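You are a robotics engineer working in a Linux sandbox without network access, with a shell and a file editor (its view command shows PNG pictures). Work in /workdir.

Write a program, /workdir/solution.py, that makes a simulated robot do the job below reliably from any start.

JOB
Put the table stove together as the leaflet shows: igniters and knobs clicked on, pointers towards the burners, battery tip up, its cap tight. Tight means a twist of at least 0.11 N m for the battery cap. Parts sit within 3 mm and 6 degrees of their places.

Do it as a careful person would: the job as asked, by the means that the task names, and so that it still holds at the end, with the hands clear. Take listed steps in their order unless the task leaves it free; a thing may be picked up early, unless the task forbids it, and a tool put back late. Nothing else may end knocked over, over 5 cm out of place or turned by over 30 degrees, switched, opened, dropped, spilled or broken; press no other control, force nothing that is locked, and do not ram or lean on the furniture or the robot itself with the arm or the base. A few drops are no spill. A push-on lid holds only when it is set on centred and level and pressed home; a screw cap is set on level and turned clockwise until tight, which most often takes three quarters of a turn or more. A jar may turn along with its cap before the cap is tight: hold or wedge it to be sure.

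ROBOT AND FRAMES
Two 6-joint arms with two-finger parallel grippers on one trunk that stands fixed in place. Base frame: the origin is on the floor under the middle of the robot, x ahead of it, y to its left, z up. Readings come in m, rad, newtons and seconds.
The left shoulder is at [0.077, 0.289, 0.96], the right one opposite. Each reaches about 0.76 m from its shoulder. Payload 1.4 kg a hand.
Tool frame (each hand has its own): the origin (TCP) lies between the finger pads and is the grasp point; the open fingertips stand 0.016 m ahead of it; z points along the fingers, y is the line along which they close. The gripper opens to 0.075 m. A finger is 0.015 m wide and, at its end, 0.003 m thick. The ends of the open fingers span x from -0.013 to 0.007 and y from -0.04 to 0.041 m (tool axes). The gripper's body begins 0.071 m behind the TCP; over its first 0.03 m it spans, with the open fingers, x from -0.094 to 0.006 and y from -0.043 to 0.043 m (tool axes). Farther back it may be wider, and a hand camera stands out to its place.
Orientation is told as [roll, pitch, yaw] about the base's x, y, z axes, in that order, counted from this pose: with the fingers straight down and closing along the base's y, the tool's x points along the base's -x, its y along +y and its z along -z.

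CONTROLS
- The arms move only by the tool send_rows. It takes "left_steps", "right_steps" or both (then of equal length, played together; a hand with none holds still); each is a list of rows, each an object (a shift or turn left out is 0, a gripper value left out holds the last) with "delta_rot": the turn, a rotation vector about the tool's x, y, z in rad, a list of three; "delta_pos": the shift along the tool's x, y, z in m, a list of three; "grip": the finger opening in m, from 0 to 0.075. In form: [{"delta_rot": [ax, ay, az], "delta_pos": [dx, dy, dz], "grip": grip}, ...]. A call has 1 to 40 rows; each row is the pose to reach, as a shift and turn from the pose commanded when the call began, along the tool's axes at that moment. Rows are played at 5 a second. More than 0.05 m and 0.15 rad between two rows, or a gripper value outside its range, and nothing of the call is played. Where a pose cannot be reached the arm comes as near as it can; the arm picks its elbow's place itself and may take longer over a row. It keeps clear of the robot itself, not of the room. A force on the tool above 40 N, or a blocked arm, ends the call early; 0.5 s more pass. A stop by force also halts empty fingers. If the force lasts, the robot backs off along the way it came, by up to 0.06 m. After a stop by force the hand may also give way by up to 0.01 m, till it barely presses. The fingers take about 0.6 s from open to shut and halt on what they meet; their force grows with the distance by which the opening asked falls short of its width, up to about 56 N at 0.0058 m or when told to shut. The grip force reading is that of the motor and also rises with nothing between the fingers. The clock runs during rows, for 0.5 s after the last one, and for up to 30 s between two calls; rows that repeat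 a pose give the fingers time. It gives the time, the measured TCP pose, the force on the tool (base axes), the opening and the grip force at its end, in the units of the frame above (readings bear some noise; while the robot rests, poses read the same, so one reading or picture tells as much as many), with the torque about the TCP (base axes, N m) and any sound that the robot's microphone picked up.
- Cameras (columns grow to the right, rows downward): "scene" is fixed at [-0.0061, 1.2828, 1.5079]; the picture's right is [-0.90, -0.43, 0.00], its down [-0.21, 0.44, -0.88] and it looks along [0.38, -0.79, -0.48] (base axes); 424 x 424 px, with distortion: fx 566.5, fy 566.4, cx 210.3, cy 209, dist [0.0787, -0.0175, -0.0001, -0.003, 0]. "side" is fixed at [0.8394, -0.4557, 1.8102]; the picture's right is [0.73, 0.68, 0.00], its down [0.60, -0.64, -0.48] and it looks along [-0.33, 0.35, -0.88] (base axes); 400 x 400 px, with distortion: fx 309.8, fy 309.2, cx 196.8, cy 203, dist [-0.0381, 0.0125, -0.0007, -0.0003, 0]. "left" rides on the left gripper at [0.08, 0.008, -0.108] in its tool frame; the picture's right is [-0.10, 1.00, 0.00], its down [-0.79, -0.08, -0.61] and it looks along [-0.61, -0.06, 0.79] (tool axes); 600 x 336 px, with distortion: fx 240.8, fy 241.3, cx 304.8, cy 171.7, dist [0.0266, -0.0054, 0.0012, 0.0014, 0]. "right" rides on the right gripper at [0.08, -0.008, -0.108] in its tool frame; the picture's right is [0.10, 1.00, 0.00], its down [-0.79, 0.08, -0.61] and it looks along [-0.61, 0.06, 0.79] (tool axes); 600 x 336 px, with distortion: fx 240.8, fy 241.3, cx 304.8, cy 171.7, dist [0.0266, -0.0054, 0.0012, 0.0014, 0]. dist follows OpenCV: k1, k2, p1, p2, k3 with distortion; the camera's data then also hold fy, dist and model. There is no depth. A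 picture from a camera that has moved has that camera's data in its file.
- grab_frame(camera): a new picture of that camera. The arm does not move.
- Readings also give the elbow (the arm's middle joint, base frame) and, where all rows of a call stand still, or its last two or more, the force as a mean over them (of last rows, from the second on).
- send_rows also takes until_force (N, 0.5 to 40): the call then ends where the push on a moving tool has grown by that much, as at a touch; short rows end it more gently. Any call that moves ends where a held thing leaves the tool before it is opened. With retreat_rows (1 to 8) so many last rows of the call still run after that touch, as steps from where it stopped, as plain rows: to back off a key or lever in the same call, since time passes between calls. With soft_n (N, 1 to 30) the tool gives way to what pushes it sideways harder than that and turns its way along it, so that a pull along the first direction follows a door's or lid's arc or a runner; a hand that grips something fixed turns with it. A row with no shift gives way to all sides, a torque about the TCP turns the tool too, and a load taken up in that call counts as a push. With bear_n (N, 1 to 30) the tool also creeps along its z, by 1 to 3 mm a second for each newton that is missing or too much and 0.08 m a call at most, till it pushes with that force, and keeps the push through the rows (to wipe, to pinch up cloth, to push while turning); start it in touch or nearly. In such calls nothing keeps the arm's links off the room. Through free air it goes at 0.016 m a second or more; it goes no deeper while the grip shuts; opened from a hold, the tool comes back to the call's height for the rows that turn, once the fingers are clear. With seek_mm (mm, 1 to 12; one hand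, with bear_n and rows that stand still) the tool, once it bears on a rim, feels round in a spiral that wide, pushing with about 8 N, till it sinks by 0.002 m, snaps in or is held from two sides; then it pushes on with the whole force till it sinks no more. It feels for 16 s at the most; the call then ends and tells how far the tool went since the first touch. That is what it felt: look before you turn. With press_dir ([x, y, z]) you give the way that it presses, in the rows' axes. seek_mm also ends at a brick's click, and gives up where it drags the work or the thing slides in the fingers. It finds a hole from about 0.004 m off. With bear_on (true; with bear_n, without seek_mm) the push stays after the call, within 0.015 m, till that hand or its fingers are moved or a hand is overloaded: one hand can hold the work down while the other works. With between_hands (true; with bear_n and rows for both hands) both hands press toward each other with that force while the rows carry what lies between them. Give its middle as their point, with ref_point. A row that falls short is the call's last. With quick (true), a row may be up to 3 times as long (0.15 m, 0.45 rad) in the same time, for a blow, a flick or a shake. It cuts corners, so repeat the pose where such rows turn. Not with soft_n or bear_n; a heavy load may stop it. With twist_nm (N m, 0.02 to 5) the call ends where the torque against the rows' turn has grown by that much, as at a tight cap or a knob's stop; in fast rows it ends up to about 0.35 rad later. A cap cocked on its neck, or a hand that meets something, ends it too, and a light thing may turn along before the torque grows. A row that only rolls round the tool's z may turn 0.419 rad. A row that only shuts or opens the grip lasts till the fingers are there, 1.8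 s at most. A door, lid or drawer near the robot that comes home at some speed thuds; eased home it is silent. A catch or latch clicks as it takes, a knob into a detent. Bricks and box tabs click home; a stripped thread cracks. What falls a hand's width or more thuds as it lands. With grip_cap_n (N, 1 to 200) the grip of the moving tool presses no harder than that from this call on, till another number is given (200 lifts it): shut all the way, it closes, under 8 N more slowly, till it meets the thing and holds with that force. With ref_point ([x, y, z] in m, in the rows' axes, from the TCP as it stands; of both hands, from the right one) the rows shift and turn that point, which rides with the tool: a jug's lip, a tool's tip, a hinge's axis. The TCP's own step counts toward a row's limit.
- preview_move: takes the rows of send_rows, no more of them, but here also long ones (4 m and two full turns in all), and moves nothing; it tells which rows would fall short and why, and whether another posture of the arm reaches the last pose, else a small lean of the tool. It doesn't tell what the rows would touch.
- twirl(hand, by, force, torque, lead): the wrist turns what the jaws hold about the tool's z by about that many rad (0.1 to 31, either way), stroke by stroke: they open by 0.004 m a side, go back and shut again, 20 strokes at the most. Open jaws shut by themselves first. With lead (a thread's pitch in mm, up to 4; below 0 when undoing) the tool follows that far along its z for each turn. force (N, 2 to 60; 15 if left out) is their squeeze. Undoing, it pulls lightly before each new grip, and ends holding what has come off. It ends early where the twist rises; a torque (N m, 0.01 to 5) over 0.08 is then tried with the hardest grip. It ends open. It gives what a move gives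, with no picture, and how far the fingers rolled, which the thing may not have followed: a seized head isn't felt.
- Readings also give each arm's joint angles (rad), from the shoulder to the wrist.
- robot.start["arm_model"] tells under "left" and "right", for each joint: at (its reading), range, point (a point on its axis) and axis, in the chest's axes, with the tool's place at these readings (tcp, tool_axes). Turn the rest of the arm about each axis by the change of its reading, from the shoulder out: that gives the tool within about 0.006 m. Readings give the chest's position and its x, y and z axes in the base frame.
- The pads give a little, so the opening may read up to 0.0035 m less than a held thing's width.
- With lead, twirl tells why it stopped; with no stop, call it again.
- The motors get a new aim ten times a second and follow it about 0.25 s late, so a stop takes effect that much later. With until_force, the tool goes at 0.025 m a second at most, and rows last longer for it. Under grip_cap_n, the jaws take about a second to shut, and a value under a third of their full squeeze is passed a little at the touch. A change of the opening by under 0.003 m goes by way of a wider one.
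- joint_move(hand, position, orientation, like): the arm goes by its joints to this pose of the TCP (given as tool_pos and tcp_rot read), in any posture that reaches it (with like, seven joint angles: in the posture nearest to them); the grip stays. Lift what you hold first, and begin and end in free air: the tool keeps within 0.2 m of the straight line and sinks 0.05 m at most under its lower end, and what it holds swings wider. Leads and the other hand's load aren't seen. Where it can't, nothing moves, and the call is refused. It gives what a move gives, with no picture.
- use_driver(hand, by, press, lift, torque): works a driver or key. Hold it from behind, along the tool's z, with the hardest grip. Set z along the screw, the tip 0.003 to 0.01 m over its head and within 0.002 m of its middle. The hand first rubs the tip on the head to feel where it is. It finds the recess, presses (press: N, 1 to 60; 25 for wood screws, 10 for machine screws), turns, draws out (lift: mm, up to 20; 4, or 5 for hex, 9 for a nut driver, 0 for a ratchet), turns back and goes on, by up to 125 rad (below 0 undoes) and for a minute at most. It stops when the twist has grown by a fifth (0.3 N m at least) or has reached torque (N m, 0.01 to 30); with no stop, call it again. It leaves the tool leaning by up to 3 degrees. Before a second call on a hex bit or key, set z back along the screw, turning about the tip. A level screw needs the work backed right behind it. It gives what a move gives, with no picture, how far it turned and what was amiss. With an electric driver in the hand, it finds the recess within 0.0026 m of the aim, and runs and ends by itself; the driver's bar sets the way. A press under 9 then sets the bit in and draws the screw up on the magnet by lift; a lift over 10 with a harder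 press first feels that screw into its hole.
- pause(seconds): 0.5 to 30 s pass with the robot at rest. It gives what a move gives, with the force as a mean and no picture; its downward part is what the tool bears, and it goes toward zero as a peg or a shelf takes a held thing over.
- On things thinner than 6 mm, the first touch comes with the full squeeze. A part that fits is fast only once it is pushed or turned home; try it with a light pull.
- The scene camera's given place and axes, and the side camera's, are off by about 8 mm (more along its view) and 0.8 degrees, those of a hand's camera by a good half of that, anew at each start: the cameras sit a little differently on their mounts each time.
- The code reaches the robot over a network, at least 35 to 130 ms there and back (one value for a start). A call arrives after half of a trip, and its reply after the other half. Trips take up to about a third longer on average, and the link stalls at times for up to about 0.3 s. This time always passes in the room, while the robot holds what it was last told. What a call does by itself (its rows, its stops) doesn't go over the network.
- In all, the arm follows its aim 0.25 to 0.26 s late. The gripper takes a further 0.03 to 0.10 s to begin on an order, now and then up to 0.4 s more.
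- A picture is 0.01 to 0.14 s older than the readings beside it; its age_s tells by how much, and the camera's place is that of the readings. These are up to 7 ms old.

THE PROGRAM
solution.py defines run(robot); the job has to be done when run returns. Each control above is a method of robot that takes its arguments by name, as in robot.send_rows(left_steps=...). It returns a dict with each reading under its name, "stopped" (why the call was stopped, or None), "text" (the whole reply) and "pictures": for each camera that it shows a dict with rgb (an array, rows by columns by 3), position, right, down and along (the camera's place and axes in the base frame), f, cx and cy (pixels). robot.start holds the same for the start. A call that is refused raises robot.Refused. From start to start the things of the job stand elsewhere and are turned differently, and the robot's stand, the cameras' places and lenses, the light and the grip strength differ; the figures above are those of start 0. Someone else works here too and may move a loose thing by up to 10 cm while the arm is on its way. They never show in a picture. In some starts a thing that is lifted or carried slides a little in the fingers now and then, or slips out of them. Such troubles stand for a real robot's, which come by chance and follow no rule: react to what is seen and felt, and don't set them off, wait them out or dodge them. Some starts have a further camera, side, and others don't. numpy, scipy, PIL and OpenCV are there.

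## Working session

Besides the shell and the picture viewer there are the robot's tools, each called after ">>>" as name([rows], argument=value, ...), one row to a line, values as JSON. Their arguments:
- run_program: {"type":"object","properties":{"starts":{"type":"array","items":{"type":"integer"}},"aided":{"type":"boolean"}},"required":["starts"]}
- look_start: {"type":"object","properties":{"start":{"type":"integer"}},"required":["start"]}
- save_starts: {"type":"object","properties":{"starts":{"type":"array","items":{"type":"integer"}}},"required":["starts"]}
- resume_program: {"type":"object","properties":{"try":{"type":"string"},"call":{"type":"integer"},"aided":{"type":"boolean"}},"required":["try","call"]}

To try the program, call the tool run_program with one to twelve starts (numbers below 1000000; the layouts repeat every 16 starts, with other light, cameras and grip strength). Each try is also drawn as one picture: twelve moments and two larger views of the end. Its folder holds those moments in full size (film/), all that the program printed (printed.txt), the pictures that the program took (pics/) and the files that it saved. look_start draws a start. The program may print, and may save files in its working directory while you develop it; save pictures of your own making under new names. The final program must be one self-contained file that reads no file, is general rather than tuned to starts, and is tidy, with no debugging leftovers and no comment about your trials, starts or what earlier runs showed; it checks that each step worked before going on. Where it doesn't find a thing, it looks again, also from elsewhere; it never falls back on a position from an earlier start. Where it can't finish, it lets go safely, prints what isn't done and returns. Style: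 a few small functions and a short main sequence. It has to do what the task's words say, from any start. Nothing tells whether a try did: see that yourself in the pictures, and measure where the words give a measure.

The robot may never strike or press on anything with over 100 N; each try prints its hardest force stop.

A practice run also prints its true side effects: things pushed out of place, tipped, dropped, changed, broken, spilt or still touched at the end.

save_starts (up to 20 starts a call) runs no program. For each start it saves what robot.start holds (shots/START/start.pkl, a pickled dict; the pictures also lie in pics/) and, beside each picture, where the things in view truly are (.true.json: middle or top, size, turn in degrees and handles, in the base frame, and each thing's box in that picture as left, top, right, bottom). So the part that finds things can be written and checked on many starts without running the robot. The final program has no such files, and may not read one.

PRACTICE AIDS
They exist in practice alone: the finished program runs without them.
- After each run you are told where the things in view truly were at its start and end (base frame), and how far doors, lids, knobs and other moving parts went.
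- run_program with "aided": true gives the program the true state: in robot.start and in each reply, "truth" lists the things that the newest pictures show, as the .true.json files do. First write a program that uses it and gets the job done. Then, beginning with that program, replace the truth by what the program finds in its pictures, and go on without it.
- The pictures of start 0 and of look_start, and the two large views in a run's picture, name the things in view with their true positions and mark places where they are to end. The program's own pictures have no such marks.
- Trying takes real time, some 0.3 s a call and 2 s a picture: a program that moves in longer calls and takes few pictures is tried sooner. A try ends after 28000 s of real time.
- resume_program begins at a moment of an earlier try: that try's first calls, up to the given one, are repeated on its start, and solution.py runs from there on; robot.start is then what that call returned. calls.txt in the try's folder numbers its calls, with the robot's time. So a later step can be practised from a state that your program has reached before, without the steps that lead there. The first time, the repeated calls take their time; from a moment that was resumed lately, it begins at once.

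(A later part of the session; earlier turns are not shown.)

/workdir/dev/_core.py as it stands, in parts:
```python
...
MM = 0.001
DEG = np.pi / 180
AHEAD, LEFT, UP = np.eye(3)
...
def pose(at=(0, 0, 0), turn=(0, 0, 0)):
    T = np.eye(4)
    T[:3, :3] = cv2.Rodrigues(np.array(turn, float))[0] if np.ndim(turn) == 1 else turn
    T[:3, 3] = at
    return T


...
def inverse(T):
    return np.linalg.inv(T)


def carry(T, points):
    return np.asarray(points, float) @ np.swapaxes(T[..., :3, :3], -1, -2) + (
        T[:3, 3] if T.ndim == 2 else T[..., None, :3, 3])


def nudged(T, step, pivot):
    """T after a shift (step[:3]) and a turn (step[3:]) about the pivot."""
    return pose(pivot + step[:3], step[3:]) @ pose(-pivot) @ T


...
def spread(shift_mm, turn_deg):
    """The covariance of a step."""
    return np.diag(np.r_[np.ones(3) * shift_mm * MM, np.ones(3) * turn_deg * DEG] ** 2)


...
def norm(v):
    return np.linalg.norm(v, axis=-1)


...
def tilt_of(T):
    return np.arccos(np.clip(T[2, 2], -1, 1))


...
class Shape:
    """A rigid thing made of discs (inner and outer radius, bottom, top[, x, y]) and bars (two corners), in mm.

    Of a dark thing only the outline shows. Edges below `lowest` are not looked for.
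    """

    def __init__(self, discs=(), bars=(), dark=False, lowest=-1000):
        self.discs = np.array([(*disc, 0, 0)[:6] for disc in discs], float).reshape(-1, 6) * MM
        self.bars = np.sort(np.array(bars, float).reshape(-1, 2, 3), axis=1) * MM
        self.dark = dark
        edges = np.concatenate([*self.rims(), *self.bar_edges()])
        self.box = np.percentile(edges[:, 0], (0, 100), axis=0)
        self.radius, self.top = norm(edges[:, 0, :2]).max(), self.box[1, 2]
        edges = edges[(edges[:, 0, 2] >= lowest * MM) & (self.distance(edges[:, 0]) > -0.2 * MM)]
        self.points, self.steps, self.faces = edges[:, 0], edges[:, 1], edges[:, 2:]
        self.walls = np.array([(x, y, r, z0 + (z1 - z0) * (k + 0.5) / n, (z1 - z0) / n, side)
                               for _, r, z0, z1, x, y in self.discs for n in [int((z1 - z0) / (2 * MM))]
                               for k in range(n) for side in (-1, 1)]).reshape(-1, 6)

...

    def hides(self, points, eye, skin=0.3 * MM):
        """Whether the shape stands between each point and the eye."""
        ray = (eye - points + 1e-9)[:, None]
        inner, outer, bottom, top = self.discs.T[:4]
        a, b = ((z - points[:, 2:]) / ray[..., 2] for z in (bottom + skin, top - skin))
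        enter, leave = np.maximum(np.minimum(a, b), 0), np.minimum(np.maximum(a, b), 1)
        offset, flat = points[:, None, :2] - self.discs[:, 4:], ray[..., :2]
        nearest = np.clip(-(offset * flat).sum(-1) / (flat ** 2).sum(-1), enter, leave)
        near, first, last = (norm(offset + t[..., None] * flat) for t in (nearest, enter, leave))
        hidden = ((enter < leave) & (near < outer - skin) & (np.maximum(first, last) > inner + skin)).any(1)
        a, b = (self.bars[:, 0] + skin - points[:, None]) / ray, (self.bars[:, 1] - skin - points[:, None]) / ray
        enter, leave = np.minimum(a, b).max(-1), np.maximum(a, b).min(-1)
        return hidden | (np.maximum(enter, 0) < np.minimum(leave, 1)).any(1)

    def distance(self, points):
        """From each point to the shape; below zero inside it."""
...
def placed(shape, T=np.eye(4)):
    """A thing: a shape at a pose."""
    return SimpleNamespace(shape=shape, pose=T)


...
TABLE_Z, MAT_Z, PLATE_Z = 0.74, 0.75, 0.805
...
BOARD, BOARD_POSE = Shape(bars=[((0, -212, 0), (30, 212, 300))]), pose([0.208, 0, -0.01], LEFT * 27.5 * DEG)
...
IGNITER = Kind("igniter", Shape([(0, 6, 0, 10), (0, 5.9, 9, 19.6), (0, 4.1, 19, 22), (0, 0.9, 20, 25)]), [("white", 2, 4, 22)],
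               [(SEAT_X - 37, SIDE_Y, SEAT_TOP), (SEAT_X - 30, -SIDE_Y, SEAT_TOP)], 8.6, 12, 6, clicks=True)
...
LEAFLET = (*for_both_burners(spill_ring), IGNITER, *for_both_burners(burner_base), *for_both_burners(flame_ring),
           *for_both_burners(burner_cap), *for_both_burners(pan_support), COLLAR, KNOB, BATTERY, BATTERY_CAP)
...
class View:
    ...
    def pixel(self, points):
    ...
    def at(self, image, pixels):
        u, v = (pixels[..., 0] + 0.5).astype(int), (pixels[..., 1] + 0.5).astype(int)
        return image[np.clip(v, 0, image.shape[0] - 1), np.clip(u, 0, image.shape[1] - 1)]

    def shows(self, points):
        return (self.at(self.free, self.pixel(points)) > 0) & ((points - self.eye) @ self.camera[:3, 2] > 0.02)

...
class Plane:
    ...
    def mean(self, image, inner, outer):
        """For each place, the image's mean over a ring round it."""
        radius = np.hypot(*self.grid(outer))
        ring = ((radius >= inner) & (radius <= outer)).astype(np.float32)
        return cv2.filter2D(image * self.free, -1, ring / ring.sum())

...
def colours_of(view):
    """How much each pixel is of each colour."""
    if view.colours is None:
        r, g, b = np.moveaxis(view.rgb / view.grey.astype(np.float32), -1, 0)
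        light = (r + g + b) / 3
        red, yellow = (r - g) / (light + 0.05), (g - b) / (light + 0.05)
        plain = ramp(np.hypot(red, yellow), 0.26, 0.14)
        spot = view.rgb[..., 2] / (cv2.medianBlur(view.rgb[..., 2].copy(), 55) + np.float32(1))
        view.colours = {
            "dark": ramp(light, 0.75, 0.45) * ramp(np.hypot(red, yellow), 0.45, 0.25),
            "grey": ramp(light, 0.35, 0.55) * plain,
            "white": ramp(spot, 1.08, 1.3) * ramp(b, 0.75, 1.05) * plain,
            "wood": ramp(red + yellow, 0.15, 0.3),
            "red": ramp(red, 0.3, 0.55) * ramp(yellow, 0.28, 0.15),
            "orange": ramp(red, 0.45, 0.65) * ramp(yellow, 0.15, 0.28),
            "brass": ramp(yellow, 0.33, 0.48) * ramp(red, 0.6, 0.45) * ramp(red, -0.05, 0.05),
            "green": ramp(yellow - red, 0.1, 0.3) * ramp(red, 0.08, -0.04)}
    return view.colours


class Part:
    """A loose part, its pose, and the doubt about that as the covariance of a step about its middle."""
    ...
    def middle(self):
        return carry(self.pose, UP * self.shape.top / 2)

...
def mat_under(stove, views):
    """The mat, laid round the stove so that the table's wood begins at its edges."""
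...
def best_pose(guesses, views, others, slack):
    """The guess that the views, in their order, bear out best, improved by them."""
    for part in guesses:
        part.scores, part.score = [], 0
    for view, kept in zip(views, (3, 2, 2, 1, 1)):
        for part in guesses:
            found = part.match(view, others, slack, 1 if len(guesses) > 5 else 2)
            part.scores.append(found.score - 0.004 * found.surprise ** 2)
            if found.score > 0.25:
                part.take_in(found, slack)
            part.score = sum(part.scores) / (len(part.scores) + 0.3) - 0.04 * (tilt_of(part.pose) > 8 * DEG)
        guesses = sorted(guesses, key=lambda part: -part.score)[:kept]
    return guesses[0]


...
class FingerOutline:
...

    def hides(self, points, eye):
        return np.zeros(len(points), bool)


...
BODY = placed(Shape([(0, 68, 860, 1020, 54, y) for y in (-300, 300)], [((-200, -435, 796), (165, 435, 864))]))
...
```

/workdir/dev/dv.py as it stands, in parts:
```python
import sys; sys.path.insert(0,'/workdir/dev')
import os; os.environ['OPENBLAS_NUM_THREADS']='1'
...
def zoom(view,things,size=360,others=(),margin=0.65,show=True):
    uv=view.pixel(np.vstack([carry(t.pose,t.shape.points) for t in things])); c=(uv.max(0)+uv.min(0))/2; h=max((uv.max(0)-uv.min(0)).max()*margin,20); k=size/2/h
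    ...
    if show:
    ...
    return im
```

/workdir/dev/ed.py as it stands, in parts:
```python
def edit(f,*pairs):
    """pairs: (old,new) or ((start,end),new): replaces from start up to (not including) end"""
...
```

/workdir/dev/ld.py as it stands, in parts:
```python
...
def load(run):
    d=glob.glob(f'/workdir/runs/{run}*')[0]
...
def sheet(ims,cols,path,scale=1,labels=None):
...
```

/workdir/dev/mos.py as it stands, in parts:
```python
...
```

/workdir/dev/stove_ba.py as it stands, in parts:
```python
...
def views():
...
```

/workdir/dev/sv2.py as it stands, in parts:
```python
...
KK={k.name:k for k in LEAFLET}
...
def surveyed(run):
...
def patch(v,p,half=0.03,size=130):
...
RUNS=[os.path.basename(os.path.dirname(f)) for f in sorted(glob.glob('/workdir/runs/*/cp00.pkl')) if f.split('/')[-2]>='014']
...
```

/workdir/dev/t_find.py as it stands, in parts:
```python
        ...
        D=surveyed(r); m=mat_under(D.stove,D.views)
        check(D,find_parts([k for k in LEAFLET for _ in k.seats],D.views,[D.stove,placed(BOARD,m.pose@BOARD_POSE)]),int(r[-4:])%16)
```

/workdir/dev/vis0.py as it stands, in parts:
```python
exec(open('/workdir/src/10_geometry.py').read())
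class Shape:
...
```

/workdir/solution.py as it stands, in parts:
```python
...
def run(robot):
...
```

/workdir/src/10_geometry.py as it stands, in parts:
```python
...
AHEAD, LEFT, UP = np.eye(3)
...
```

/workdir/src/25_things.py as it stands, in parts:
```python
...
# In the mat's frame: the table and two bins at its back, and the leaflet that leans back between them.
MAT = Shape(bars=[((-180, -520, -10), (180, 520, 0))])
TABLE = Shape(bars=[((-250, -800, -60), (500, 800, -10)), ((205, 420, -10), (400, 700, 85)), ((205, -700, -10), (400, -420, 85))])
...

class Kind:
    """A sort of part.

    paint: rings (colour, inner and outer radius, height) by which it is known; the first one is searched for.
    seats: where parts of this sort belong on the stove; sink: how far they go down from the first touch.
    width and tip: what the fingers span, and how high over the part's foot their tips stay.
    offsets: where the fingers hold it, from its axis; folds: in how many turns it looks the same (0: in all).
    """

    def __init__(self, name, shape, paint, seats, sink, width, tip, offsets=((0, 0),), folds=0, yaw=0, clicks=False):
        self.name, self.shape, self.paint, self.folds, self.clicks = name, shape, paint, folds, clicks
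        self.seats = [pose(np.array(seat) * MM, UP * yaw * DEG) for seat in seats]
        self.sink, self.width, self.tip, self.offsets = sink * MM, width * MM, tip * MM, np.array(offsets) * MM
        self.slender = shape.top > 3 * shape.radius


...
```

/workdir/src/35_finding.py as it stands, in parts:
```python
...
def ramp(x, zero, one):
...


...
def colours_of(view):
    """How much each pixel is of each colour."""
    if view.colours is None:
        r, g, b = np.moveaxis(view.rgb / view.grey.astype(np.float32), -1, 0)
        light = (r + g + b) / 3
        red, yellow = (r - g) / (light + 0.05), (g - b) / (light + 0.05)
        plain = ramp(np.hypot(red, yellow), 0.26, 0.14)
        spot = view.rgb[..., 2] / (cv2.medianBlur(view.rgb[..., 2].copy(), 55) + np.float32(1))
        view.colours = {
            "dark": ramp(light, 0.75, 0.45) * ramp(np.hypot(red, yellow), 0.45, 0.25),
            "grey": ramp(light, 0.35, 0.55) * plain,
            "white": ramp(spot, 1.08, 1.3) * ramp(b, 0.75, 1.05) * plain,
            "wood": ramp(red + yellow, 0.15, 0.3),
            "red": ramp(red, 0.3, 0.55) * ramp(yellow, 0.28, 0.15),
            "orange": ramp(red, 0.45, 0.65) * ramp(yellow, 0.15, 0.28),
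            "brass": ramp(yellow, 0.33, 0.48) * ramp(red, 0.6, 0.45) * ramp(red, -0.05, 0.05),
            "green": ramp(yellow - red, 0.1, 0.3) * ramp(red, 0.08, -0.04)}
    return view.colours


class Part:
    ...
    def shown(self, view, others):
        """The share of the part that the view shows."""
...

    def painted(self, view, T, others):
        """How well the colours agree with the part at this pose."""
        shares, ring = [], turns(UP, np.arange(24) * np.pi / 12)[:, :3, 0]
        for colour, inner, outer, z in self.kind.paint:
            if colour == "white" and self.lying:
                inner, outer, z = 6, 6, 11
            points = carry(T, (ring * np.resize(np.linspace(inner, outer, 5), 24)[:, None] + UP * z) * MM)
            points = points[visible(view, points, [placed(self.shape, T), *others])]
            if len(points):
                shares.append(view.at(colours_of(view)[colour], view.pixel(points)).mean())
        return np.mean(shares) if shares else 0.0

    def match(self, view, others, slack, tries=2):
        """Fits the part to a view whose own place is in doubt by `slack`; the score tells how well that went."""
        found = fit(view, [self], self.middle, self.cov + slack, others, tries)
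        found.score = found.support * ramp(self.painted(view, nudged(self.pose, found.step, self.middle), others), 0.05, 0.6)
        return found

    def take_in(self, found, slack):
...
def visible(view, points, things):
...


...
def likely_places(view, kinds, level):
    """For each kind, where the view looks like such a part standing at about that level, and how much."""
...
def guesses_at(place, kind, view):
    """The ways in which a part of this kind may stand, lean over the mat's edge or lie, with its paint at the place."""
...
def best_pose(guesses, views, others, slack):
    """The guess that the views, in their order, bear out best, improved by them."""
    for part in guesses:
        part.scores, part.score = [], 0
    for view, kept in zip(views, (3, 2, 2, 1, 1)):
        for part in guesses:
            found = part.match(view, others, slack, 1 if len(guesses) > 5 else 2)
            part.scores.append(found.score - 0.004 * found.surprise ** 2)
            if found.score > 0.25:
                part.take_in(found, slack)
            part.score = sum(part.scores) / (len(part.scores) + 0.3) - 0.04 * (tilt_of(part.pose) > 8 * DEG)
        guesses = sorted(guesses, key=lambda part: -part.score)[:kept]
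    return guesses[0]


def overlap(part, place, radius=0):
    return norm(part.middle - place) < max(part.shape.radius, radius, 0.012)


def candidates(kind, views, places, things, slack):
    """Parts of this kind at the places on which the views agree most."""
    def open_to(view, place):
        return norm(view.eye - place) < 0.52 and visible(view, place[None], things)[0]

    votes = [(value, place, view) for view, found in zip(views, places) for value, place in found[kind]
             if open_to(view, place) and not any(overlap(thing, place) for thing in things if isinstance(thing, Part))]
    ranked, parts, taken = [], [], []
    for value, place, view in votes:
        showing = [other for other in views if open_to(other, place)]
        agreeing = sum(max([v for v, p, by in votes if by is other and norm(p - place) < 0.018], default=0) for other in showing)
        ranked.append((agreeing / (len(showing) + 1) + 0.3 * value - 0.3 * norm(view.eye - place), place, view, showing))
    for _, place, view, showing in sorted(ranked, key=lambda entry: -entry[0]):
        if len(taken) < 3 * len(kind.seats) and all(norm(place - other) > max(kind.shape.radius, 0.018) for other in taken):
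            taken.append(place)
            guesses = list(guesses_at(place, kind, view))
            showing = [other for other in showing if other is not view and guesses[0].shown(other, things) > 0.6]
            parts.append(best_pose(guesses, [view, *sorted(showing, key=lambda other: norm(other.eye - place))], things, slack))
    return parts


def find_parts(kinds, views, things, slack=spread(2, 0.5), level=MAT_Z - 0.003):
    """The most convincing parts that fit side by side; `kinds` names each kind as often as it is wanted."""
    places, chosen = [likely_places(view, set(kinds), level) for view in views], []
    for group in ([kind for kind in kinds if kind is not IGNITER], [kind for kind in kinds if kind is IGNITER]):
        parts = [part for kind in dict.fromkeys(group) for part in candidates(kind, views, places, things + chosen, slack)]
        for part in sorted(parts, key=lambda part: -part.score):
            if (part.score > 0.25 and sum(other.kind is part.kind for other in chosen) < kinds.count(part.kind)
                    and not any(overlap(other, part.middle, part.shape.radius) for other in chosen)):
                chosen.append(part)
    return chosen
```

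```bash
cd /workdir; echo '{}' > dev/cfg.json; cat > /tmp/e1.py <<'EOF'
import sys; sys.path.insert(0,'/workdir/dev')
from ed import edit
edit('src/35_finding.py',
 ('"white": ramp(spot, 1.08, 1.3) * ramp(b, 0.75, 1.05) * plain,','"white": ramp(spot, 1.03, 1.25) * ramp(light, 0.55, 0.85) * ramp(np.hypot(red, yellow), 0.32, 0.18),'),
 (('def candidates(','def find_parts('),'''def candidates(kind, views, places, things, slack, tried):
    """Parts of this kind at the places on which the views agree most, other than those in `tried`, to which they are added."""
    def open_to(view, place):
        return norm(view.eye - place) < 0.52 and visible(view, place[None], things)[0]

    votes = [(value, place, view) for view, found in zip(views, places) for value, place in found[kind]
             if open_to(view, place) and not any(overlap(thing, place) for thing in things if isinstance(thing, Part))]
    ranked, parts = [], []
    for value, place, view in votes:
        showing = [other for other in views if open_to(other, place)]
        agreeing = sum(max([v for v, p, by in votes if by is other and norm(p - place) < 0.018], default=0) for other in showing)
        ranked.append((agreeing / (len(showing) + 1) + 0.3 * value - 0.3 * norm(view.eye - place), place, view, showing))
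    for _, place, view, showing in sorted(ranked, key=lambda entry: -entry[0]):
        if len(parts) < 3 * len(kind.seats) and all(norm(place - other) > max(kind.shape.radius / 2, 0.018) for other in tried):
            tried.append(place)
            guesses = list(guesses_at(place, kind, view))
            showing = [other for other in showing if other is not view and guesses[0].shown(other, things) > 0.6]
            parts.append(best_pose(guesses, [view, *sorted(showing, key=lambda other: norm(other.eye - place))], things, slack))
    return parts


'''))
s=open('/workdir/src/35_finding.py').read()
s=s[:s.index('def find_parts(')]+'''def find_parts(kinds, views, things, level=MAT_Z - 0.003, ruled_out=()):
    """The most convincing parts that fit side by side; `kinds` names each kind as often as it is wanted."""
    places, tried = [likely_places(view, set(kinds), level) for view in views], {kind: list(ruled_out) for kind in kinds}
    wanted, parts, chosen = list(kinds), [], []
    for needed in (0.5, 0.35, 0.2):
        for kind in dict.fromkeys(wanted):
            parts += candidates(kind, views, places, things + chosen, spread(2, 0.5), tried[kind])
        for part in sorted(parts, key=lambda part: -part.score):
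            if part.score > needed and part.kind in wanted and not any(overlap(other, part.middle, part.shape.radius) for other in chosen):
                chosen.append(part)
                wanted.remove(part.kind)
    return chosen
'''
open('/workdir/src/35_finding.py','w').write(s)
EOF
python /tmp/e1.py; cat dev/ed.py; cat dev/dv.py | head -20
sed -i 's/\[D.stove,placed(BOARD,m.pose@BOARD_POSE)\]/[D.stove,BODY,placed(BOARD,m.pose@BOARD_POSE)]/' dev/t_find.py
(time python dev/t_find.py 016 0 2) > /tmp/a.txt 2>&1 & python dev/t_find.py 016 1 2 > /tmp/b.txt 2>&1; wait; cat /tmp/a.txt /tmp/b.txt
```

```text
def edit(f,*pairs):
    """pairs: (old,new) or ((start,end),new): replaces from start up to (not including) end"""
    f='/workdir/'+f; s=open(f).read()
    for a,b in pairs:
        if isinstance(a,tuple):
            assert s.count(a[0])==1,(f,a,s.count(a[0])); i=s.index(a[0]); j=s.index(a[1],i+1) if a[1] else len(s); s=s[:i]+b+s[j:]
        else:
            assert s.count(a)==1,(f,a,s.count(a)); s=s.replace(a,b)
    open(f,'w').write(s)
import sys; sys.path.insert(0,'/workdir/dev')
import os; os.environ['OPENBLAS_NUM_THREADS']='1'
import build,pickle,time,glob,json
from ld import *
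open('/workdir/dev/_core.py','w').write(build.core())
from _core import *
np.set_printoptions(linewidth=200,suppress=True,precision=2)
def Th(shape,T): return SimpleNamespace(shape=shape,pose=T)
def overlay(view,things,k=3,others=(),color=(255,0,255),im=None):
    if im is None: im=cv2.resize(view.rgb,None,fx=k,fy=k,interpolation=cv2.INTER_CUBIC)
    if things:
        e=edges_in(view,things,others)
        for u in (view.pixel(e.points)+0.5)*k-0.5: cv2.circle(im,tuple(np.round(u*16).astype(int)),int(16*max(0.6,k/5)),color,-1,cv2.LINE_AA,4)
    return im
def zoom(view,things,size=360,others=(),margin=0.65,show=True):
    uv=view.pixel(np.vstack([carry(t.pose,t.shape.points) for t in things])); c=(uv.max(0)+uv.min(0))/2; h=max((uv.max(0)-uv.min(0)).max()*margin,20); k=size/2/h
    im=cv2.warpAffine(view.rgb,np.array([[-k,0,size/2+k*c[0]],[0,-k,size/2+k*c[1]]]),(size,size),flags=cv2.INTER_CUBIC)
    if show:
        for u in size/2-k*(view.pixel(edges_in(view,things,others).points)-c): cv2.circle(im,tuple(np.round(u*16).astype(int)),16,(255,0,255),-1,cv2.LINE_AA,4)
    return im
L1 18  | low igniter 0.50 rner base 0.59 | other: knob 0.85 (472,-234), battery cap 0.74 (451,235), igniter 0.49 (540,-166)
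L5 18  | low igniter 0.31 rner base 0.54 | other: battery cap 0.75 (401,7), knob 0.63 (533,-472), igniter 0.25 (753,-147) t85
L9 18 MISS igniter | low rner base 0.57 rner base 0.61 | other: knob 0.71 (418,-16), battery cap 0.68 (354,-42), igniter 0.50 (346,69), igniter 0.31 (382,545) t90
L12 18  | low igniter 0.40 lame ring 0.50 | other: knob 0.83 (353,-453), battery cap 0.67 (251,-271), igniter 0.41 (290,-104)
L15 18  | low igniter 0.49 knob 0.49 | other: knob 0.75 (298,-30), battery cap 0.71 (281,-367), igniter 0.43 (246,-97)

real	3m2.597s
user	2m43.063s
sys	0m0.841s
L3 18  | low igniter 0.46 rner base 0.58 | other: knob 0.78 (281,-244), battery cap 0.63 (257,9) t23, igniter 0.49 (611,-31)
L8 18  | low igniter 0.38 lame ring 0.39 | other: knob 0.75 (376,-471), battery cap 0.67 (353,203), igniter 0.25 (371,341)
L11 18 MISS igniter | low urner cap 0.50 lame ring 0.52 | other: knob 0.82 (523,-317), battery cap 0.72 (442,-224), igniter 0.44 (399,-204), igniter 0.33 (440,417) t92
L14 18 MISS igniter | low rner base 0.49 pill ring 0.57 | other: battery cap 0.68 (351,-49), knob 0.67 (356,-357), igniter 0.29 (791,232) t92, igniter 0.27 (375,288)
```

```bash
cd /workdir; cat > dev/t_miss.py <<'EOF'
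from mos import *
ims=[];lab=[]
for spec in sys.argv[1:]:
    run,name,*xy=spec.split(':'); r=[x for x in RUNS if x.endswith(run)][-1]; D=surveyed(r); kind=[k for k in LEAFLET if k.name.endswith(name)][0]
    m=mat_under(D.stove,D.views); things=[D.stove,BODY,placed(BOARD,m.pose@BOARD_POSE)]
    P=[carry(D.M,[float(xy[0])/1e3,float(xy[1])/1e3,.752])] if xy else [t['p'] for t in D.truth if t['name']==kind.name]
    places=[likely_places(v,[kind],MAT_Z-.003) for v in D.views]; tr=[]; C=sum((candidates(kind,D.views,places,things,spread(2,.5),tr) for _ in range(4)),[])
    print(spec,' '.join('%.0f@%.0f'%(c.score*100,min(norm(c.middle-p) for p in P)*1e3) for c in C))
    for p in P:
        print('  ',carry(inverse(D.M),p)*1e3,['%.2f'%max([a for a,b in places[D.views.index(v)][kind] if norm(b-p)<.025],default=0) for v in showing(D,p,5)],[np.round(c.scores,2) for c in C if norm(c.middle-p)<.02])
        for v in (showing(D,p,5)+[None]*5)[:5]:
            im=patch(v,p,max(.03,kind.shape.radius*1.5),156) if v else np.zeros((156,156,3),np.uint8); ims.append(im); lab.append(run[-2:]+' %.0f'%(100*norm(v.eye-p)) if v else '')
sheet(ims,10,'v/a.png',1,lab)
EOF
python dev/t_miss.py 1029:igniter:750:-94 1029:igniter:753:-147 1033:igniter 1033:igniter:382:545 1035:igniter 1035:igniter:440:417 1038:igniter 1038:igniter:791:232 1038:igniter:375:288 1032:igniter:375:340
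```

```text
1029:igniter:750:-94 18@561 18@356 24@387 4@470 11@563 7@490 15@594 7@467 8@636 6@253 15@586 7@585 26@551 12@626 31@555 5@259 12@330 12@658 2@414 25@53 4@396 15@165 10@379 18@21
   [750. -94. 752.] ['0.00', '0.61', '0.53', '0.63', '0.00'] []
1029:igniter:753:-147 18@603 18@304 24@395 4@445 11@606 7@460 15@647 7@514 8@683 6@201 15@639 7@629 26@592 12@677 31@595 5@312 12@279 12@705 2@455 25@1 4@384 15@115 10@423 18@39
   [ 753. -147.  752.] ['0.00', '0.00', '0.00', '0.00', '0.00'] [array([0.37, 0.31, 0.32, 0.23, 0.3 ])]
1033:igniter 50@400 30@8 7@415 12@470 3@308 15@199 19@447 7@730 6@534 11@364 13@443 7@459 9@443 18@311 16@187 31@596 6@576 4@456 7@374 4@221 11@501 41@399 7@317 6@498
   [746.  74. 748.] ['0.00', '0.00', '0.00'] [array([0.37, 0.42])]
1033:igniter:382:545 50@477 30@590 7@266 12@311 3@517 15@744 19@682 7@302 6@857 11@879 13@258 7@206 9@335 18@840 16@734 31@2 6@912 4@141 7@908 4@385 11@133 41@475 7@376 6@162
   [382. 545. 752.] ['0.35', '0.60', '0.00', '0.00'] [array([0.42, 0.27, 0.47])]
1035:igniter 43@532 30@6 44@534 9@248 5@50 9@617 7@527 9@105 10@69 33@98 5@63 18@312 9@126 4@103 8@191 2@184 8@921 6@269 1@575 5@283 7@151 5@73 18@344 31@494
   [470. 325. 762.] ['0.58', '0.74', '0.58', '0.64', '0.00'] [array([ 0.44, -0.01,  0.41,  0.46])]
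1035:igniter:440:417 43@620 30@93 44@622 9@295 5@123 9@707 7@617 9@82 10@119 33@2 5@133 18@388 9@76 4@179 8@287 2@281 8@1017 6@303 1@666 5@303 7@136 5@160 18@349 31@448
   [440. 417. 752.] ['0.65', '0.00', '0.49', '0.00'] [array([0.45, 0.15, 0.61])]
1038:igniter 18@7 10@258 2@140 11@412 27@64 19@582 14@660 8@446 22@260 2@347 25@457 8@315 7@310 29@432 19@486 17@530 10@280 10@263 7@654 4@358 5@344 21@5 0@355 6@113
   [359. 229. 746.] ['0.00', '0.00', '0.00', '0.00', '0.00'] [array([ 0.35,  0.33,  0.27, -0.  , -0.  ]), array([0.39, 0.38, 0.24, 0.11, 0.19])]
1038:igniter:791:232 18@437 10@423 2@382 11@283 27@420 19@593 14@578 8@274 22@486 2@339 25@196 8@368 7@375 29@4 19@312 17@370 10@396 10@395 7@779 4@74 5@661 21@435 0@548 6@396
   [791. 232. 752.] ['0.58', '0.00', '0.00', '0.73', '0.00'] [array([0.51, 0.28, 0.36, 0.37, 0.24])]
1038:igniter:375:288 18@58 10@197 2@82 11@364 27@12 19@521 14@704 8@399 22@200 2@292 25@471 8@258 7@252 29@420 19@514 17@561 10@220 10@203 7@713 4@348 5@301 21@60 0@413 6@54
   [375. 288. 752.] ['0.00', '0.95', '0.74', '0.52', '0.89'] [array([ 0.47,  0.32,  0.35, -0.  ,  0.28])]
1032:igniter:375:340 38@395 9@348 17@560 12@253 25@12 8@539 8@271 11@827 9@826 8@162 7@75 6@701 24@204 12@302 6@129 4@790 5@122 14@529 8@120 6@158 11@568 2@424 9@379 10@832
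   [375. 340. 752.] ['0.00', '0.84', '0.74', '0.82', '0.00'] [array([ 0.44,  0.08, -0.01,  0.43,  0.4 ])]
```

View /workdir/v/a.png

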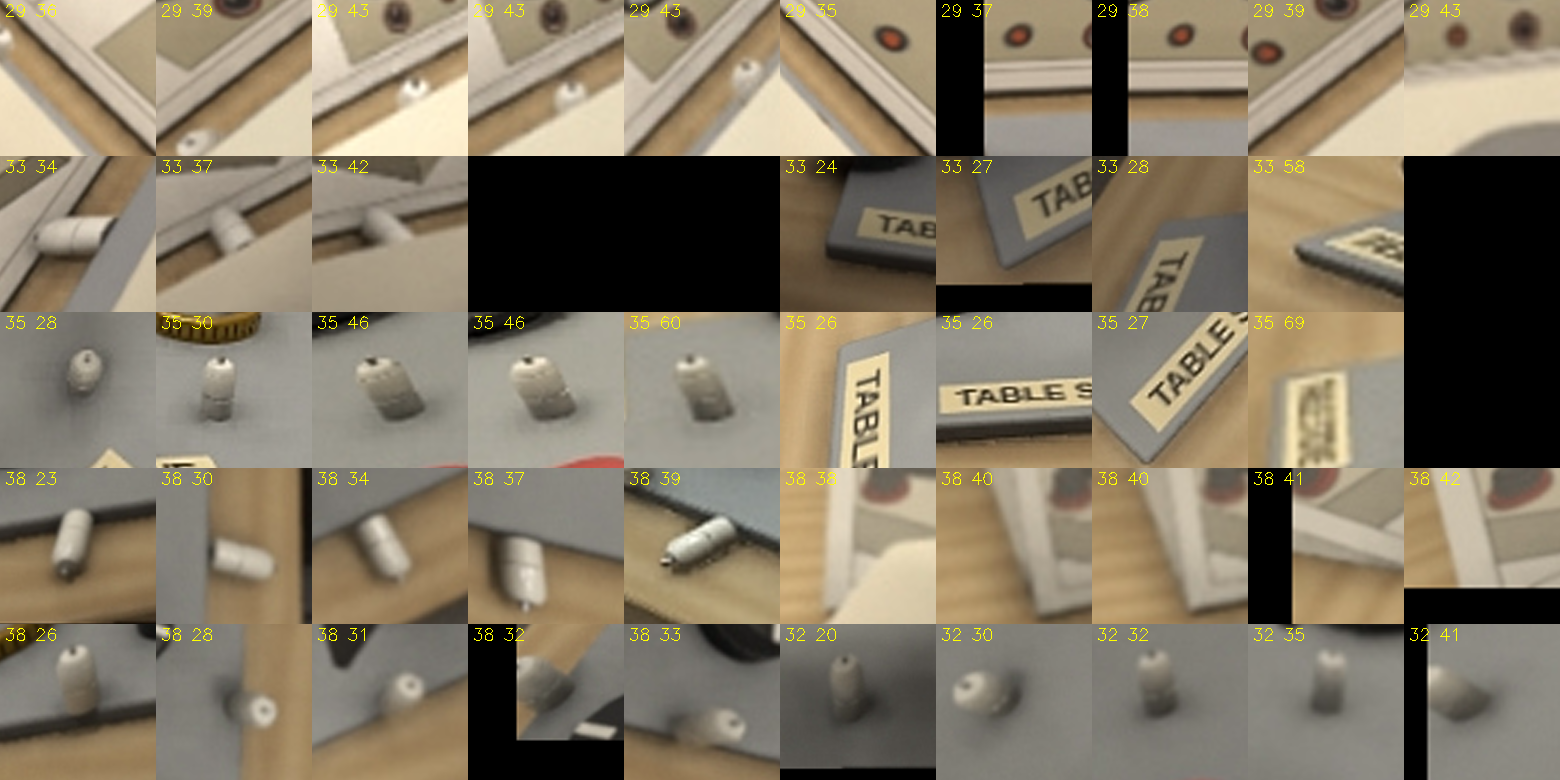

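```bash
cd /workdir; cat > dev/t_ig2.py <<'EOF'
from mos import *
import _core
SEC={0:(515,-229),1:(540,-166),2:(275,176),3:(611,-31),4:(455,162),5:(745,-94),6:(266,61),7:(361,-262),8:(375,340),9:(347,70),10:(200,50),11:(398,-202),12:(290,-104),13:(254,-164),14:(375,288),15:(246,-97)}
def others(r,D):
    f=f'/workdir/dev/cache/oth_{r}.pkl'
    if not os.path.exists(f):
        m=mat_under(D.stove,D.views)
        P=find_parts([k for k in LEAFLET if k is not IGNITER for _ in k.seats],D.views,[D.stove,BODY,placed(BOARD,m.pose@BOARD_POSE)])
        pickle.dump((m.pose,[(p.kind.name,p.pose) for p in P]),open(f,'wb'))
    m,P=pickle.load(open(f,'rb'))
    return [D.stove,BODY,placed(BOARD,m@BOARD_POSE)]+[Part(KK[n],T,None) for n,T in P]
if __name__=='__main__':
  for r in [r for r in RUNS if r.startswith(sys.argv[1])][int(sys.argv[2])::int(sys.argv[3])]:
    D=surveyed(r); L=int(r[-4:])%16; things=others(r,D)
    P=[t['p'] for t in D.truth if t['name']=='igniter']; p=np.array([*SEC[L],757])*MM; p=p if r<'016' and L in(0,2,4,6,7,8,10,13) else carry(D.M,p)
    P.append(p); places=[likely_places(v,[IGNITER],MAT_Z-.003) for v in D.views]; tr=[]
    C=sum((candidates(IGNITER,D.views,places,things,spread(2,.5),tr) for _ in range(2)),[])
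    t=[max([c.score for c in C if norm(c.middle-p)<.02],default=0) for p in P]; F=sorted([c for c in C if min(norm(c.middle-p) for p in P)>.02],key=lambda c:-c.score)[:2]
    print('L%d'%L,'true',np.round(t,2),'false',*['%.2f(%.0f,%.0f%s)'%(c.score,*carry(inverse(D.M),c.middle)[:2]*1e3,',l'*int(c.lying)) for c in F],flush=True)
EOF
cat > /tmp/e1.py <<'EOF'
import sys; sys.path.insert(0,'/workdir/dev')
from ed import edit
edit('src/35_finding.py',
 ('''        spot = view.rgb[..., 2] / (cv2.medianBlur(view.rgb[..., 2].copy(), 55) + np.float32(1))
''','''        filled = cv2.morphologyEx(cv2.blur(b, (3, 3)), cv2.MORPH_CLOSE, np.ones((7, 7)))
        spot = b / (cv2.morphologyEx(filled, cv2.MORPH_OPEN, np.ones((29, 29))) + 0.01)
'''),
 ('ramp(spot, 1.03, 1.25) * ramp(light, 0.55, 0.85)','ramp(spot, 1.05, 1.25) * ramp(light, 0.5, 0.75)'),
 ('''            part.score = sum(part.scores) / (len(part.scores) + 0.3) - 0.04 * (tilt_of(part.pose) > 8 * DEG)
''','''            counted = sorted(part.scores)[len(part.scores) // 4:]
            part.score = sum(counted) / (len(counted) + 0.3) - 0.04 * (tilt_of(part.pose) > 8 * DEG)
'''))
EOF
python /tmp/e1.py; python dev/t_ig2.py 01 0 2 > /tmp/a.txt 2>&1 & sleep 2; python dev/t_ig2.py 01 1 2 > /tmp/b.txt 2>&1; wait; cat /tmp/a.txt /tmp/b.txt
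```

```text
L0 true [0.37 0.43] false 0.38(193,449) 0.30(724,542,l)
L2 true [0.43 0.42] false 0.26(138,-545,l) 0.19(677,-166)
L4 true [0.36 0.43] false 0.32(196,442) 0.29(706,-218,l)
L6 true [0.37 0.36] false 0.26(178,449) 0.23(833,234,l)
L8 true [0.5  0.41] false 0.47(398,46,l) 0.36(190,448)
L13 true [0.43 0.49] false 0.28(201,466) 0.26(213,-411)
L3 true [0.49 0.51] false 0.24(589,-112,l) 0.21(146,650,l)
L8 true [0.43 0.  ] false 0.19(670,537,l) 0.19(477,-482)
L11 true [0.4  0.45] false 0.25(441,341) 0.20(164,10)
L14 true [0.23 0.  ] false 0.26(822,755,l) 0.25(721,-168,l)
L1 true [0.27 0.33] false 0.37(196,462) 0.23(431,-435,l)
L3 true [0.08 0.38] false 0.31(214,387,l) 0.30(131,-524,l)
L5 true [0.35 0.  ] false 0.43(717,-79) 0.38(120,-549,l)
L7 true [0.   0.09] false 0.45(620,440,l) 0.20(677,445,l)
L10 true [0.43 0.28] false 0.30(697,674,l) 0.26(76,-590,l)
L1 true [0.45 0.49] false 0.38(435,585,l) 0.25(813,107,l)
L5 true [0.34 0.  ] false 0.18(548,499,l) 0.16(379,330,l)
L9 true [0.   0.51] false 0.23(450,421) 0.18(379,-333,l)
L12 true [0.42 0.42] false 0.38(683,704,l) 0.25(161,-472,l)
L15 true [0.49 0.43] false 0.20(280,114,l) 0.19(278,-55,l)
```

```bash
cd /workdir; cat > dev/t_w.py <<'EOF'
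from mos import *
ims=[];lab=[]
for spec in sys.argv[1:]:
    run,*xy=spec.split(':'); r=[x for x in RUNS if x.endswith(run)][-1]; D=surveyed(r)
    p=carry(D.M,[float(xy[0])/1e3,float(xy[1])/1e3,.76]) if xy else [t['p'] for t in D.truth if t['name']=='igniter'][0]
    V=showing(D,p,5)
    print(spec,['%.2f'%max([a for a,b in likely_places(v,[IGNITER],MAT_Z-.003)[IGNITER] if norm(b-p)<.025],default=0) for v in V])
    for v in (V+[None]*5)[:5]:
        if v is None: ims+=[np.zeros((130,130,3),np.uint8)]*2; lab+=['','']; continue
        ims.append(patch(v,p,.04)); w=colours_of(v)['white']; rgb=v.rgb; v.rgb=np.uint8(np.dstack([w]*3)*255); ims.append(patch(v,p,.04)); v.rgb=rgb; lab+=[run,'']
sheet(ims,10,'v/a.png',1,lab)
EOF
python dev/t_w.py 1032:375:340 1038:375:288 1038 1033 1015 1011
```

```text
1032:375:340 ['0.00', '0.88', '0.62', '0.60', '0.75']
1038:375:288 ['0.00', '0.90', '0.00', '0.00', '0.00']
1038 ['0.00', '0.00', '0.00', '0.00', '0.00']
1033 ['0.00', '0.00', '0.00']
1015 ['0.00', '0.00', '0.00', '0.74', '0.00']
1011 ['0.91', '0.00', '0.80', '0.00', '0.84']
```

View /workdir/v/a.png

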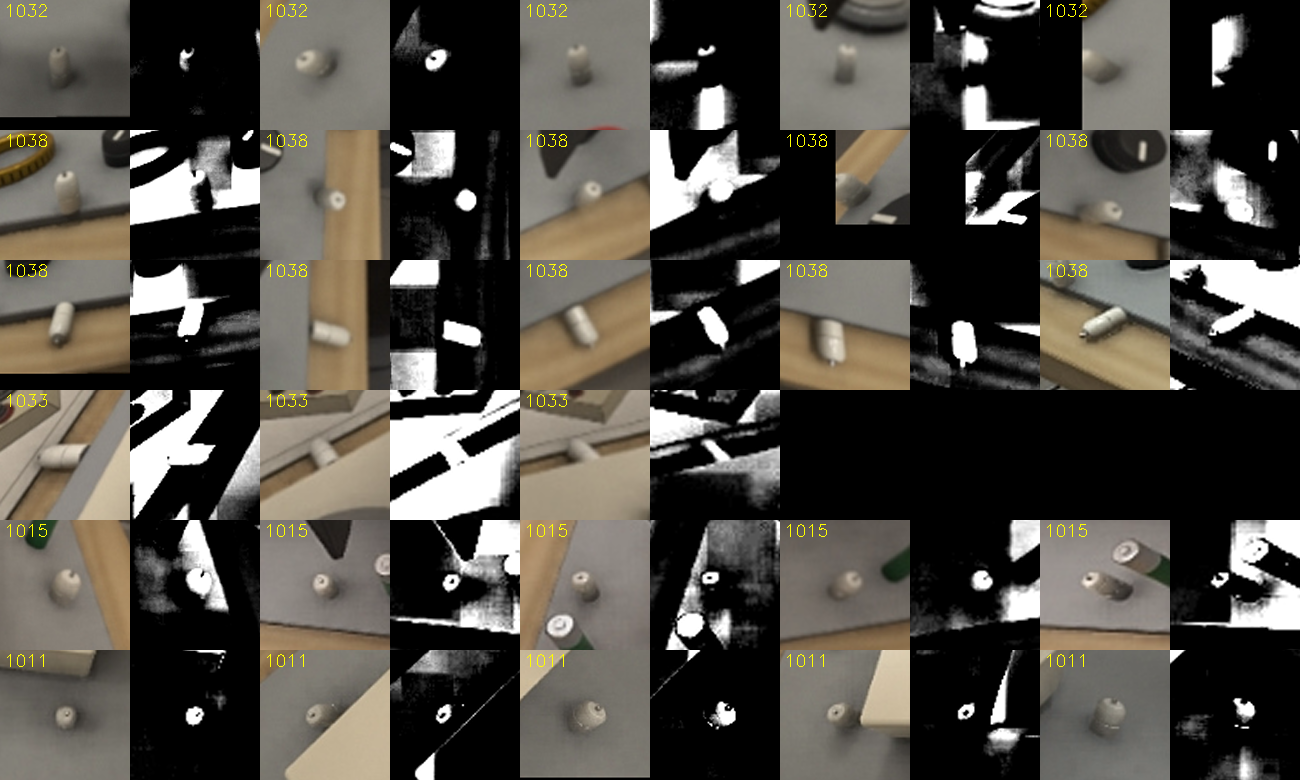

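```bash
cd /workdir; cat > /tmp/e1.py <<'EOF'
import sys; sys.path.insert(0,'/workdir/dev')
from ed import edit
edit('src/35_finding.py',
 ('''        filled = cv2.morphologyEx(cv2.blur(b, (3, 3)), cv2.MORPH_CLOSE, np.ones((7, 7)))
        spot = b / (cv2.morphologyEx(filled, cv2.MORPH_OPEN, np.ones((29, 29))) + 0.01)
''','''        spot = view.rgb[..., 2] / (cv2.medianBlur(view.rgb[..., 2].copy(), 55) + np.float32(1))
'''),
 ('ramp(spot, 1.05, 1.25) * ramp(light, 0.5, 0.75)','ramp(spot, 1.05, 1.25) * ramp(light, 0.55, 0.85)'),
 ('''    """The guess that the views, in their order, bear out best, improved by them."""
''','''    """The guess that the views, in their order, bear out best, improved by them.

    A flat print can pass for a lying part, but that part's middle then comes to lie in the printed surface.
    """
'''),
 ('''    return guesses[0]
''','''    best = guesses[0]
    if best.lying:
        best.score *= ramp(min(thing.shape.distance(carry(inverse(thing.pose), [best.middle]))[0] for thing in others), 0.001, 0.004)
    return best
'''))
edit('src/10_geometry.py',
 ('''    Of a dark thing only the outline shows. Edges below `lowest` are not looked for.
''','''    Of a dark thing only the outline shows. Edges below `lowest` are not looked for. Its outer `skin` hides nothing.
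'''),
 ('dark=False, lowest=-1000):','dark=False, lowest=-1000, skin=0.3):'),
 ('        self.dark = dark\n','        self.dark, self.skin = dark, skin * MM\n'),
 ('    def hides(self, points, eye, skin=0.3 * MM):','    def hides(self, points, eye):'),
 ('        ray = (eye - points + 1e-9)[:, None]\n','        ray, skin = (eye - points + 1e-9)[:, None], self.skin\n'))
edit('src/25_things.py',
 (('MAT = Shape(','class Kind'),'''MAT = Shape(bars=[((-180, -520, -10), (180, 520, 0))], skin=4)
TABLE = Shape(bars=[((-250, -800, -60), (500, 800, -10)), ((205, 420, -10), (400, 700, 85)), ((205, -700, -10), (400, -420, 85))], skin=6)
BOARD, BOARD_POSE = Shape(bars=[((0, -212, 0), (30, 212, 300))], skin=4), pose([0.208, 0, -0.01], LEFT * 27.5 * DEG)


'''))
EOF
python /tmp/e1.py; sed -i 's/return \[D.stove,BODY,placed(BOARD,m@BOARD_POSE)\]/return [D.stove,BODY,placed(BOARD,m@BOARD_POSE),placed(MAT,m),placed(TABLE,m)]/; s/t=\[max(\[c.score for c in C if norm(c.middle-p)<.02\],default=0) for p in P\]/t=[max([c.score for c in C if norm(c.middle-p)<.02],default=0) for p in P]; print("   ",*["z%.0f"%(c.middle[2]*1e3) for c in C if c.lying and min(norm(c.middle-p) for p in P)<.02],end=" ")/' dev/t_ig2.py
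python dev/t_ig2.py 01 0 2 > /tmp/a.txt 2>&1 & python dev/t_ig2.py 01 1 2 > /tmp/b.txt 2>&1; wait; cat /tmp/a.txt /tmp/b.txt
```

```text
    L0 true [0.37 0.43] false 0.35(194,448) 0.27(383,540,l)
    z748 z749 L2 true [0.43 0.43] false 0.25(662,-129,l) 0.22(658,-174,l)
    L4 true [0.34 0.43] false 0.26(876,131,l) 0.23(707,-192,l)
    L6 true [0.31 0.37] false 0.20(828,233,l) 0.19(654,-123,l)
    L8 true [0.5 0.4] false 0.27(705,-84,l) 0.26(839,241,l)
    L13 true [0.43 0.48] false 0.37(286,581) 0.21(656,28,l)
    L3 true [0.45 0.5 ] false 0.33(279,528,l) 0.21(146,650,l)
    L8 true [0.39 0.18] false 0.18(708,-76,l) 0.17(728,774,l)
    L11 true [0.37 0.43] false 0.31(781,708,l) 0.10(405,304)
    L14 true [0.26 0.27] false 0.31(791,232,l) 0.27(379,488,l)
    z752 L1 true [0.25 0.28] false 0.20(806,-15,l) 0.20(219,-519,l)
    L3 true [0.44 0.  ] false 0.32(282,524) 0.28(152,-523,l)
    z747 L5 true [0.33 0.  ] false 0.38(120,-549,l) 0.28(755,-176,l)
    L7 true [0.   0.42] false 0.28(882,130,l) 0.21(192,552,l)
    z752 L10 true [0.43 0.33] false 0.29(236,290,l) 0.21(615,687,l)
    L1 true [0.5  0.49] false 0.31(436,580,l) 0.29(858,295,l)
    z746 L5 true [0.35 0.  ] false 0.26(753,-147,l) 0.23(363,309,l)
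    z753 L9 true [0.23 0.51] false 0.29(714,-110,l) 0.17(810,781,l)
    L12 true [0.43 0.42] false 0.37(684,705,l) 0.31(163,-472,l)
    L15 true [0.5  0.43] false 0.22(526,702,l) 0.18(167,-619,l)Traceback (most recent call last):
  File "/tmp/e1.py", line 21, in <module>
    edit('src/10_geometry.py',
    ~~~~^^^^^^^^^^^^^^^^^^^^^^
     ('''    Of a dark thing only the outline shows. Edges below `lowest` are not looked for.
     ^^^^^^^^^^^^^^^^^^^^^^^^^^^^^^^^^^^^^^^^^^^^^^^^^^^^^^^^^^^^^^^^^^^^^^^^^^^^^^^^^^^^^^^^
    ...<4 lines>...
     ('    def hides(self, points, eye, skin=0.3 * MM):','    def hides(self, points, eye):'),
     ^^^^^^^^^^^^^^^^^^^^^^^^^^^^^^^^^^^^^^^^^^^^^^^^^^^^^^^^^^^^^^^^^^^^^^^^^^^^^^^^^^^^^^^^^
     ('        ray = (eye - points + 1e-9)[:, None]\n','        ray, skin = (eye - points + 1e-9)[:, None], self.skin\n'))
     ^^^^^^^^^^^^^^^^^^^^^^^^^^^^^^^^^^^^^^^^^^^^^^^^^^^^^^^^^^^^^^^^^^^^^^^^^^^^^^^^^^^^^^^^^^^^^^^^^^^^^^^^^^^^^^^^^^^^^
  File "/workdir/dev/ed.py", line 8, in edit
    assert s.count(a)==1,(f,a,s.count(a)); s=s.replace(a,b)
           ^^^^^^^^^^^^^
AssertionError: ('/workdir/src/10_geometry.py', '    Of a dark thing only the outline shows. Edges below `lowest` are not looked for.\n', 0)
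```

```bash
cd /workdir; cat > /tmp/e1.py <<'EOF'
import sys; sys.path.insert(0,'/workdir/dev')
from ed import edit
edit('src/20_shapes.py',
 ('''    Of a dark thing only the outline shows. Edges below `lowest` are not looked for.
''','''    Of a dark thing only the outline shows. Edges below `lowest` are not looked for. Its outer `skin` hides nothing.
'''),
 ('dark=False, lowest=-1000):','dark=False, lowest=-1000, skin=0.3):'),
 ('        self.dark = dark\n','        self.dark, self.skin = dark, skin * MM\n'),
 ('    def hides(self, points, eye, skin=0.3 * MM):','    def hides(self, points, eye):'),
 ('        ray = (eye - points + 1e-9)[:, None]\n','        ray, skin = (eye - points + 1e-9)[:, None], self.skin\n'))
edit('src/25_things.py',
 (('MAT = Shape(','class Kind'),'''MAT = Shape(bars=[((-180, -520, -10), (180, 520, 0))], skin=4)
TABLE = Shape(bars=[((-250, -800, -60), (500, 800, -10)), ((205, 420, -10), (400, 700, 85)), ((205, -700, -10), (400, -420, 85))], skin=6)
BOARD, BOARD_POSE = Shape(bars=[((0, -212, 0), (30, 212, 300))], skin=4), pose([0.208, 0, -0.01], LEFT * 27.5 * DEG)


'''))
edit('src/35_finding.py',
 ('''    """The guess that the views, in their order, bear out best, improved by them.

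    A flat print can pass for a lying part, but that part's middle then comes to lie in the printed surface.
    """
''','''    """The guess that the views, in their order, bear out best, improved by them."""
'''),
 (('    best = guesses[0]\n','def overlap'),'''    return guesses[0]


'''),
 ('''        return np.mean(shares) if shares else 0.0
''','''        return np.mean(shares) if shares else 0.0

    def has_ends(self, view, T):
        """How clearly the colour changes at the ends of a lying part, which tells it from a stretch of some long edge."""
        axis = carry(T, np.outer([-0.35, -0.2, 0.2, 0.35, 0.5, 0.65, 1.15, 1.3], UP * self.shape.top))
        below, foot, head, above = np.log1p(view.at(view.rgb, view.pixel(axis)).reshape(4, 2, 3).mean(1))
        return ramp(abs(below - foot).max() + abs(head - above).max(), 0.15, 0.45)
'''),
 ('''        found.score = found.support * ramp(self.painted(view, nudged(self.pose, found.step, self.middle), others), 0.05, 0.6)
''','''        T = nudged(self.pose, found.step, self.middle)
        found.score = found.support * ramp(self.painted(view, T, others), 0.05, 0.6) * (self.has_ends(view, T) if self.lying else 1)
'''))
EOF
python /tmp/e1.py; python dev/t_ig2.py 01 0 2 > /tmp/a.txt 2>&1 & python dev/t_ig2.py 01 1 2 > /tmp/b.txt 2>&1; wait; cat /tmp/a.txt /tmp/b.txt
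```

```text
    L0 true [0.39 0.43] false 0.35(194,448) 0.33(383,540,l)
    z748 z749 L2 true [0.43 0.42] false 0.35(282,486,l) 0.19(657,-181,l)
    L4 true [0.32 0.43] false 0.38(333,438,l) 0.20(645,440)
    L6 true [0.37 0.36] false 0.23(284,444,l) 0.20(828,233,l)
    L8 true [0.5  0.41] false 0.31(330,536,l) 0.22(705,-79,l)
    L13 true [0.43 0.48] false 0.36(286,582) 0.20(622,-427,l)
    L3 true [0.48 0.51] false 0.30(278,527,l) 0.21(146,650,l)
    L8 true [0.39 0.31] false 0.28(332,534,l) 0.15(431,-485,l)
    L11 true [0.39 0.44] false 0.31(781,708,l) 0.28(440,417,l)
    L14 true [0.3  0.33] false 0.31(797,230,l) 0.27(380,488)
    L1 true [0.25 0.27] false 0.21(825,287) 0.20(219,-519,l)
    L3 true [0.43 0.  ] false 0.33(279,528,l) 0.19(194,-521)
    z747 L5 true [0.34 0.  ] false 0.24(739,-177) 0.19(725,491,l)
    L7 true [0.   0.45] false 0.24(335,345,l) 0.23(884,136,l)
    z754 L10 true [0.44 0.35] false 0.27(232,290,l) 0.19(227,-137,l)
    L1 true [0.5  0.49] false 0.30(434,588,l) 0.24(784,572)
    z746 L5 true [0.35 0.  ] false 0.25(753,-147,l) 0.22(697,-437)
    z753 L9 true [0.23 0.51] false 0.22(383,548,l) 0.20(711,-122,l)
    L12 true [0.44 0.44] false 0.37(684,705,l) 0.31(728,731,l)
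    L15 true [0.51 0.43] false 0.22(280,117,l) 0.21(279,179,l)
```

```bash
cd /workdir; cat > dev/t_f.py <<'EOF'
from t_ig2 import *
ims=[];lab=[]
for spec in sys.argv[1:]:
    run,x,y=spec.split(':'); r=[x for x in RUNS if x.endswith(run)][-1]; D=surveyed(r); things=others(r,D); p=carry(D.M,[float(x)/1e3,float(y)/1e3,.755])
    V=[v for v in D.views if norm(v.eye-p)<.5]; places=[{IGNITER:[(a,b) for a,b in likely_places(v,[IGNITER],MAT_Z-.003)[IGNITER] if norm(b-p)<.03]} for v in V]
    c=max(candidates(IGNITER,V,places,things,spread(2,.5),[]),key=lambda c:c.score); print(spec,np.round(c.scores,2),'z %.0f'%(c.middle[2]*1e3))
    for v in (showing(D,p,3)+[None]*3)[:3]:
        ims.append(zoom(v,[c],170,margin=1.2) if v else np.zeros((170,170,3),np.uint8)); lab.append(run)
sheet(ims,9,'v/a.png',1,lab)
EOF
python dev/t_f.py 1008:383:540 1010:282:486 1012:333:438 1021:286:582 1027:278:527 1035:781:708 1038:797:230 1036:684:705 1025:434:588
```

```text
1008:383:540 [0.4  0.46] z 753
1010:282:486 [0.46 0.36 0.47] z 750
1012:333:438 [0.45 0.5  0.41 0.43 0.22] z 751
1021:286:582 [0.45 0.34 0.41] z 753
1027:278:527 [0.38 0.42 0.32] z 754Traceback (most recent call last):
  File "/workdir/dev/t_f.py", line 6, in <module>
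    c=max(candidates(IGNITER,V,places,things,spread(2,.5),[]),key=lambda c:c.score); print(spec,np.round(c.scores,2),'z %.0f'%(c.middle[2]*1e3))
ValueError: max() iterable argument is empty
```

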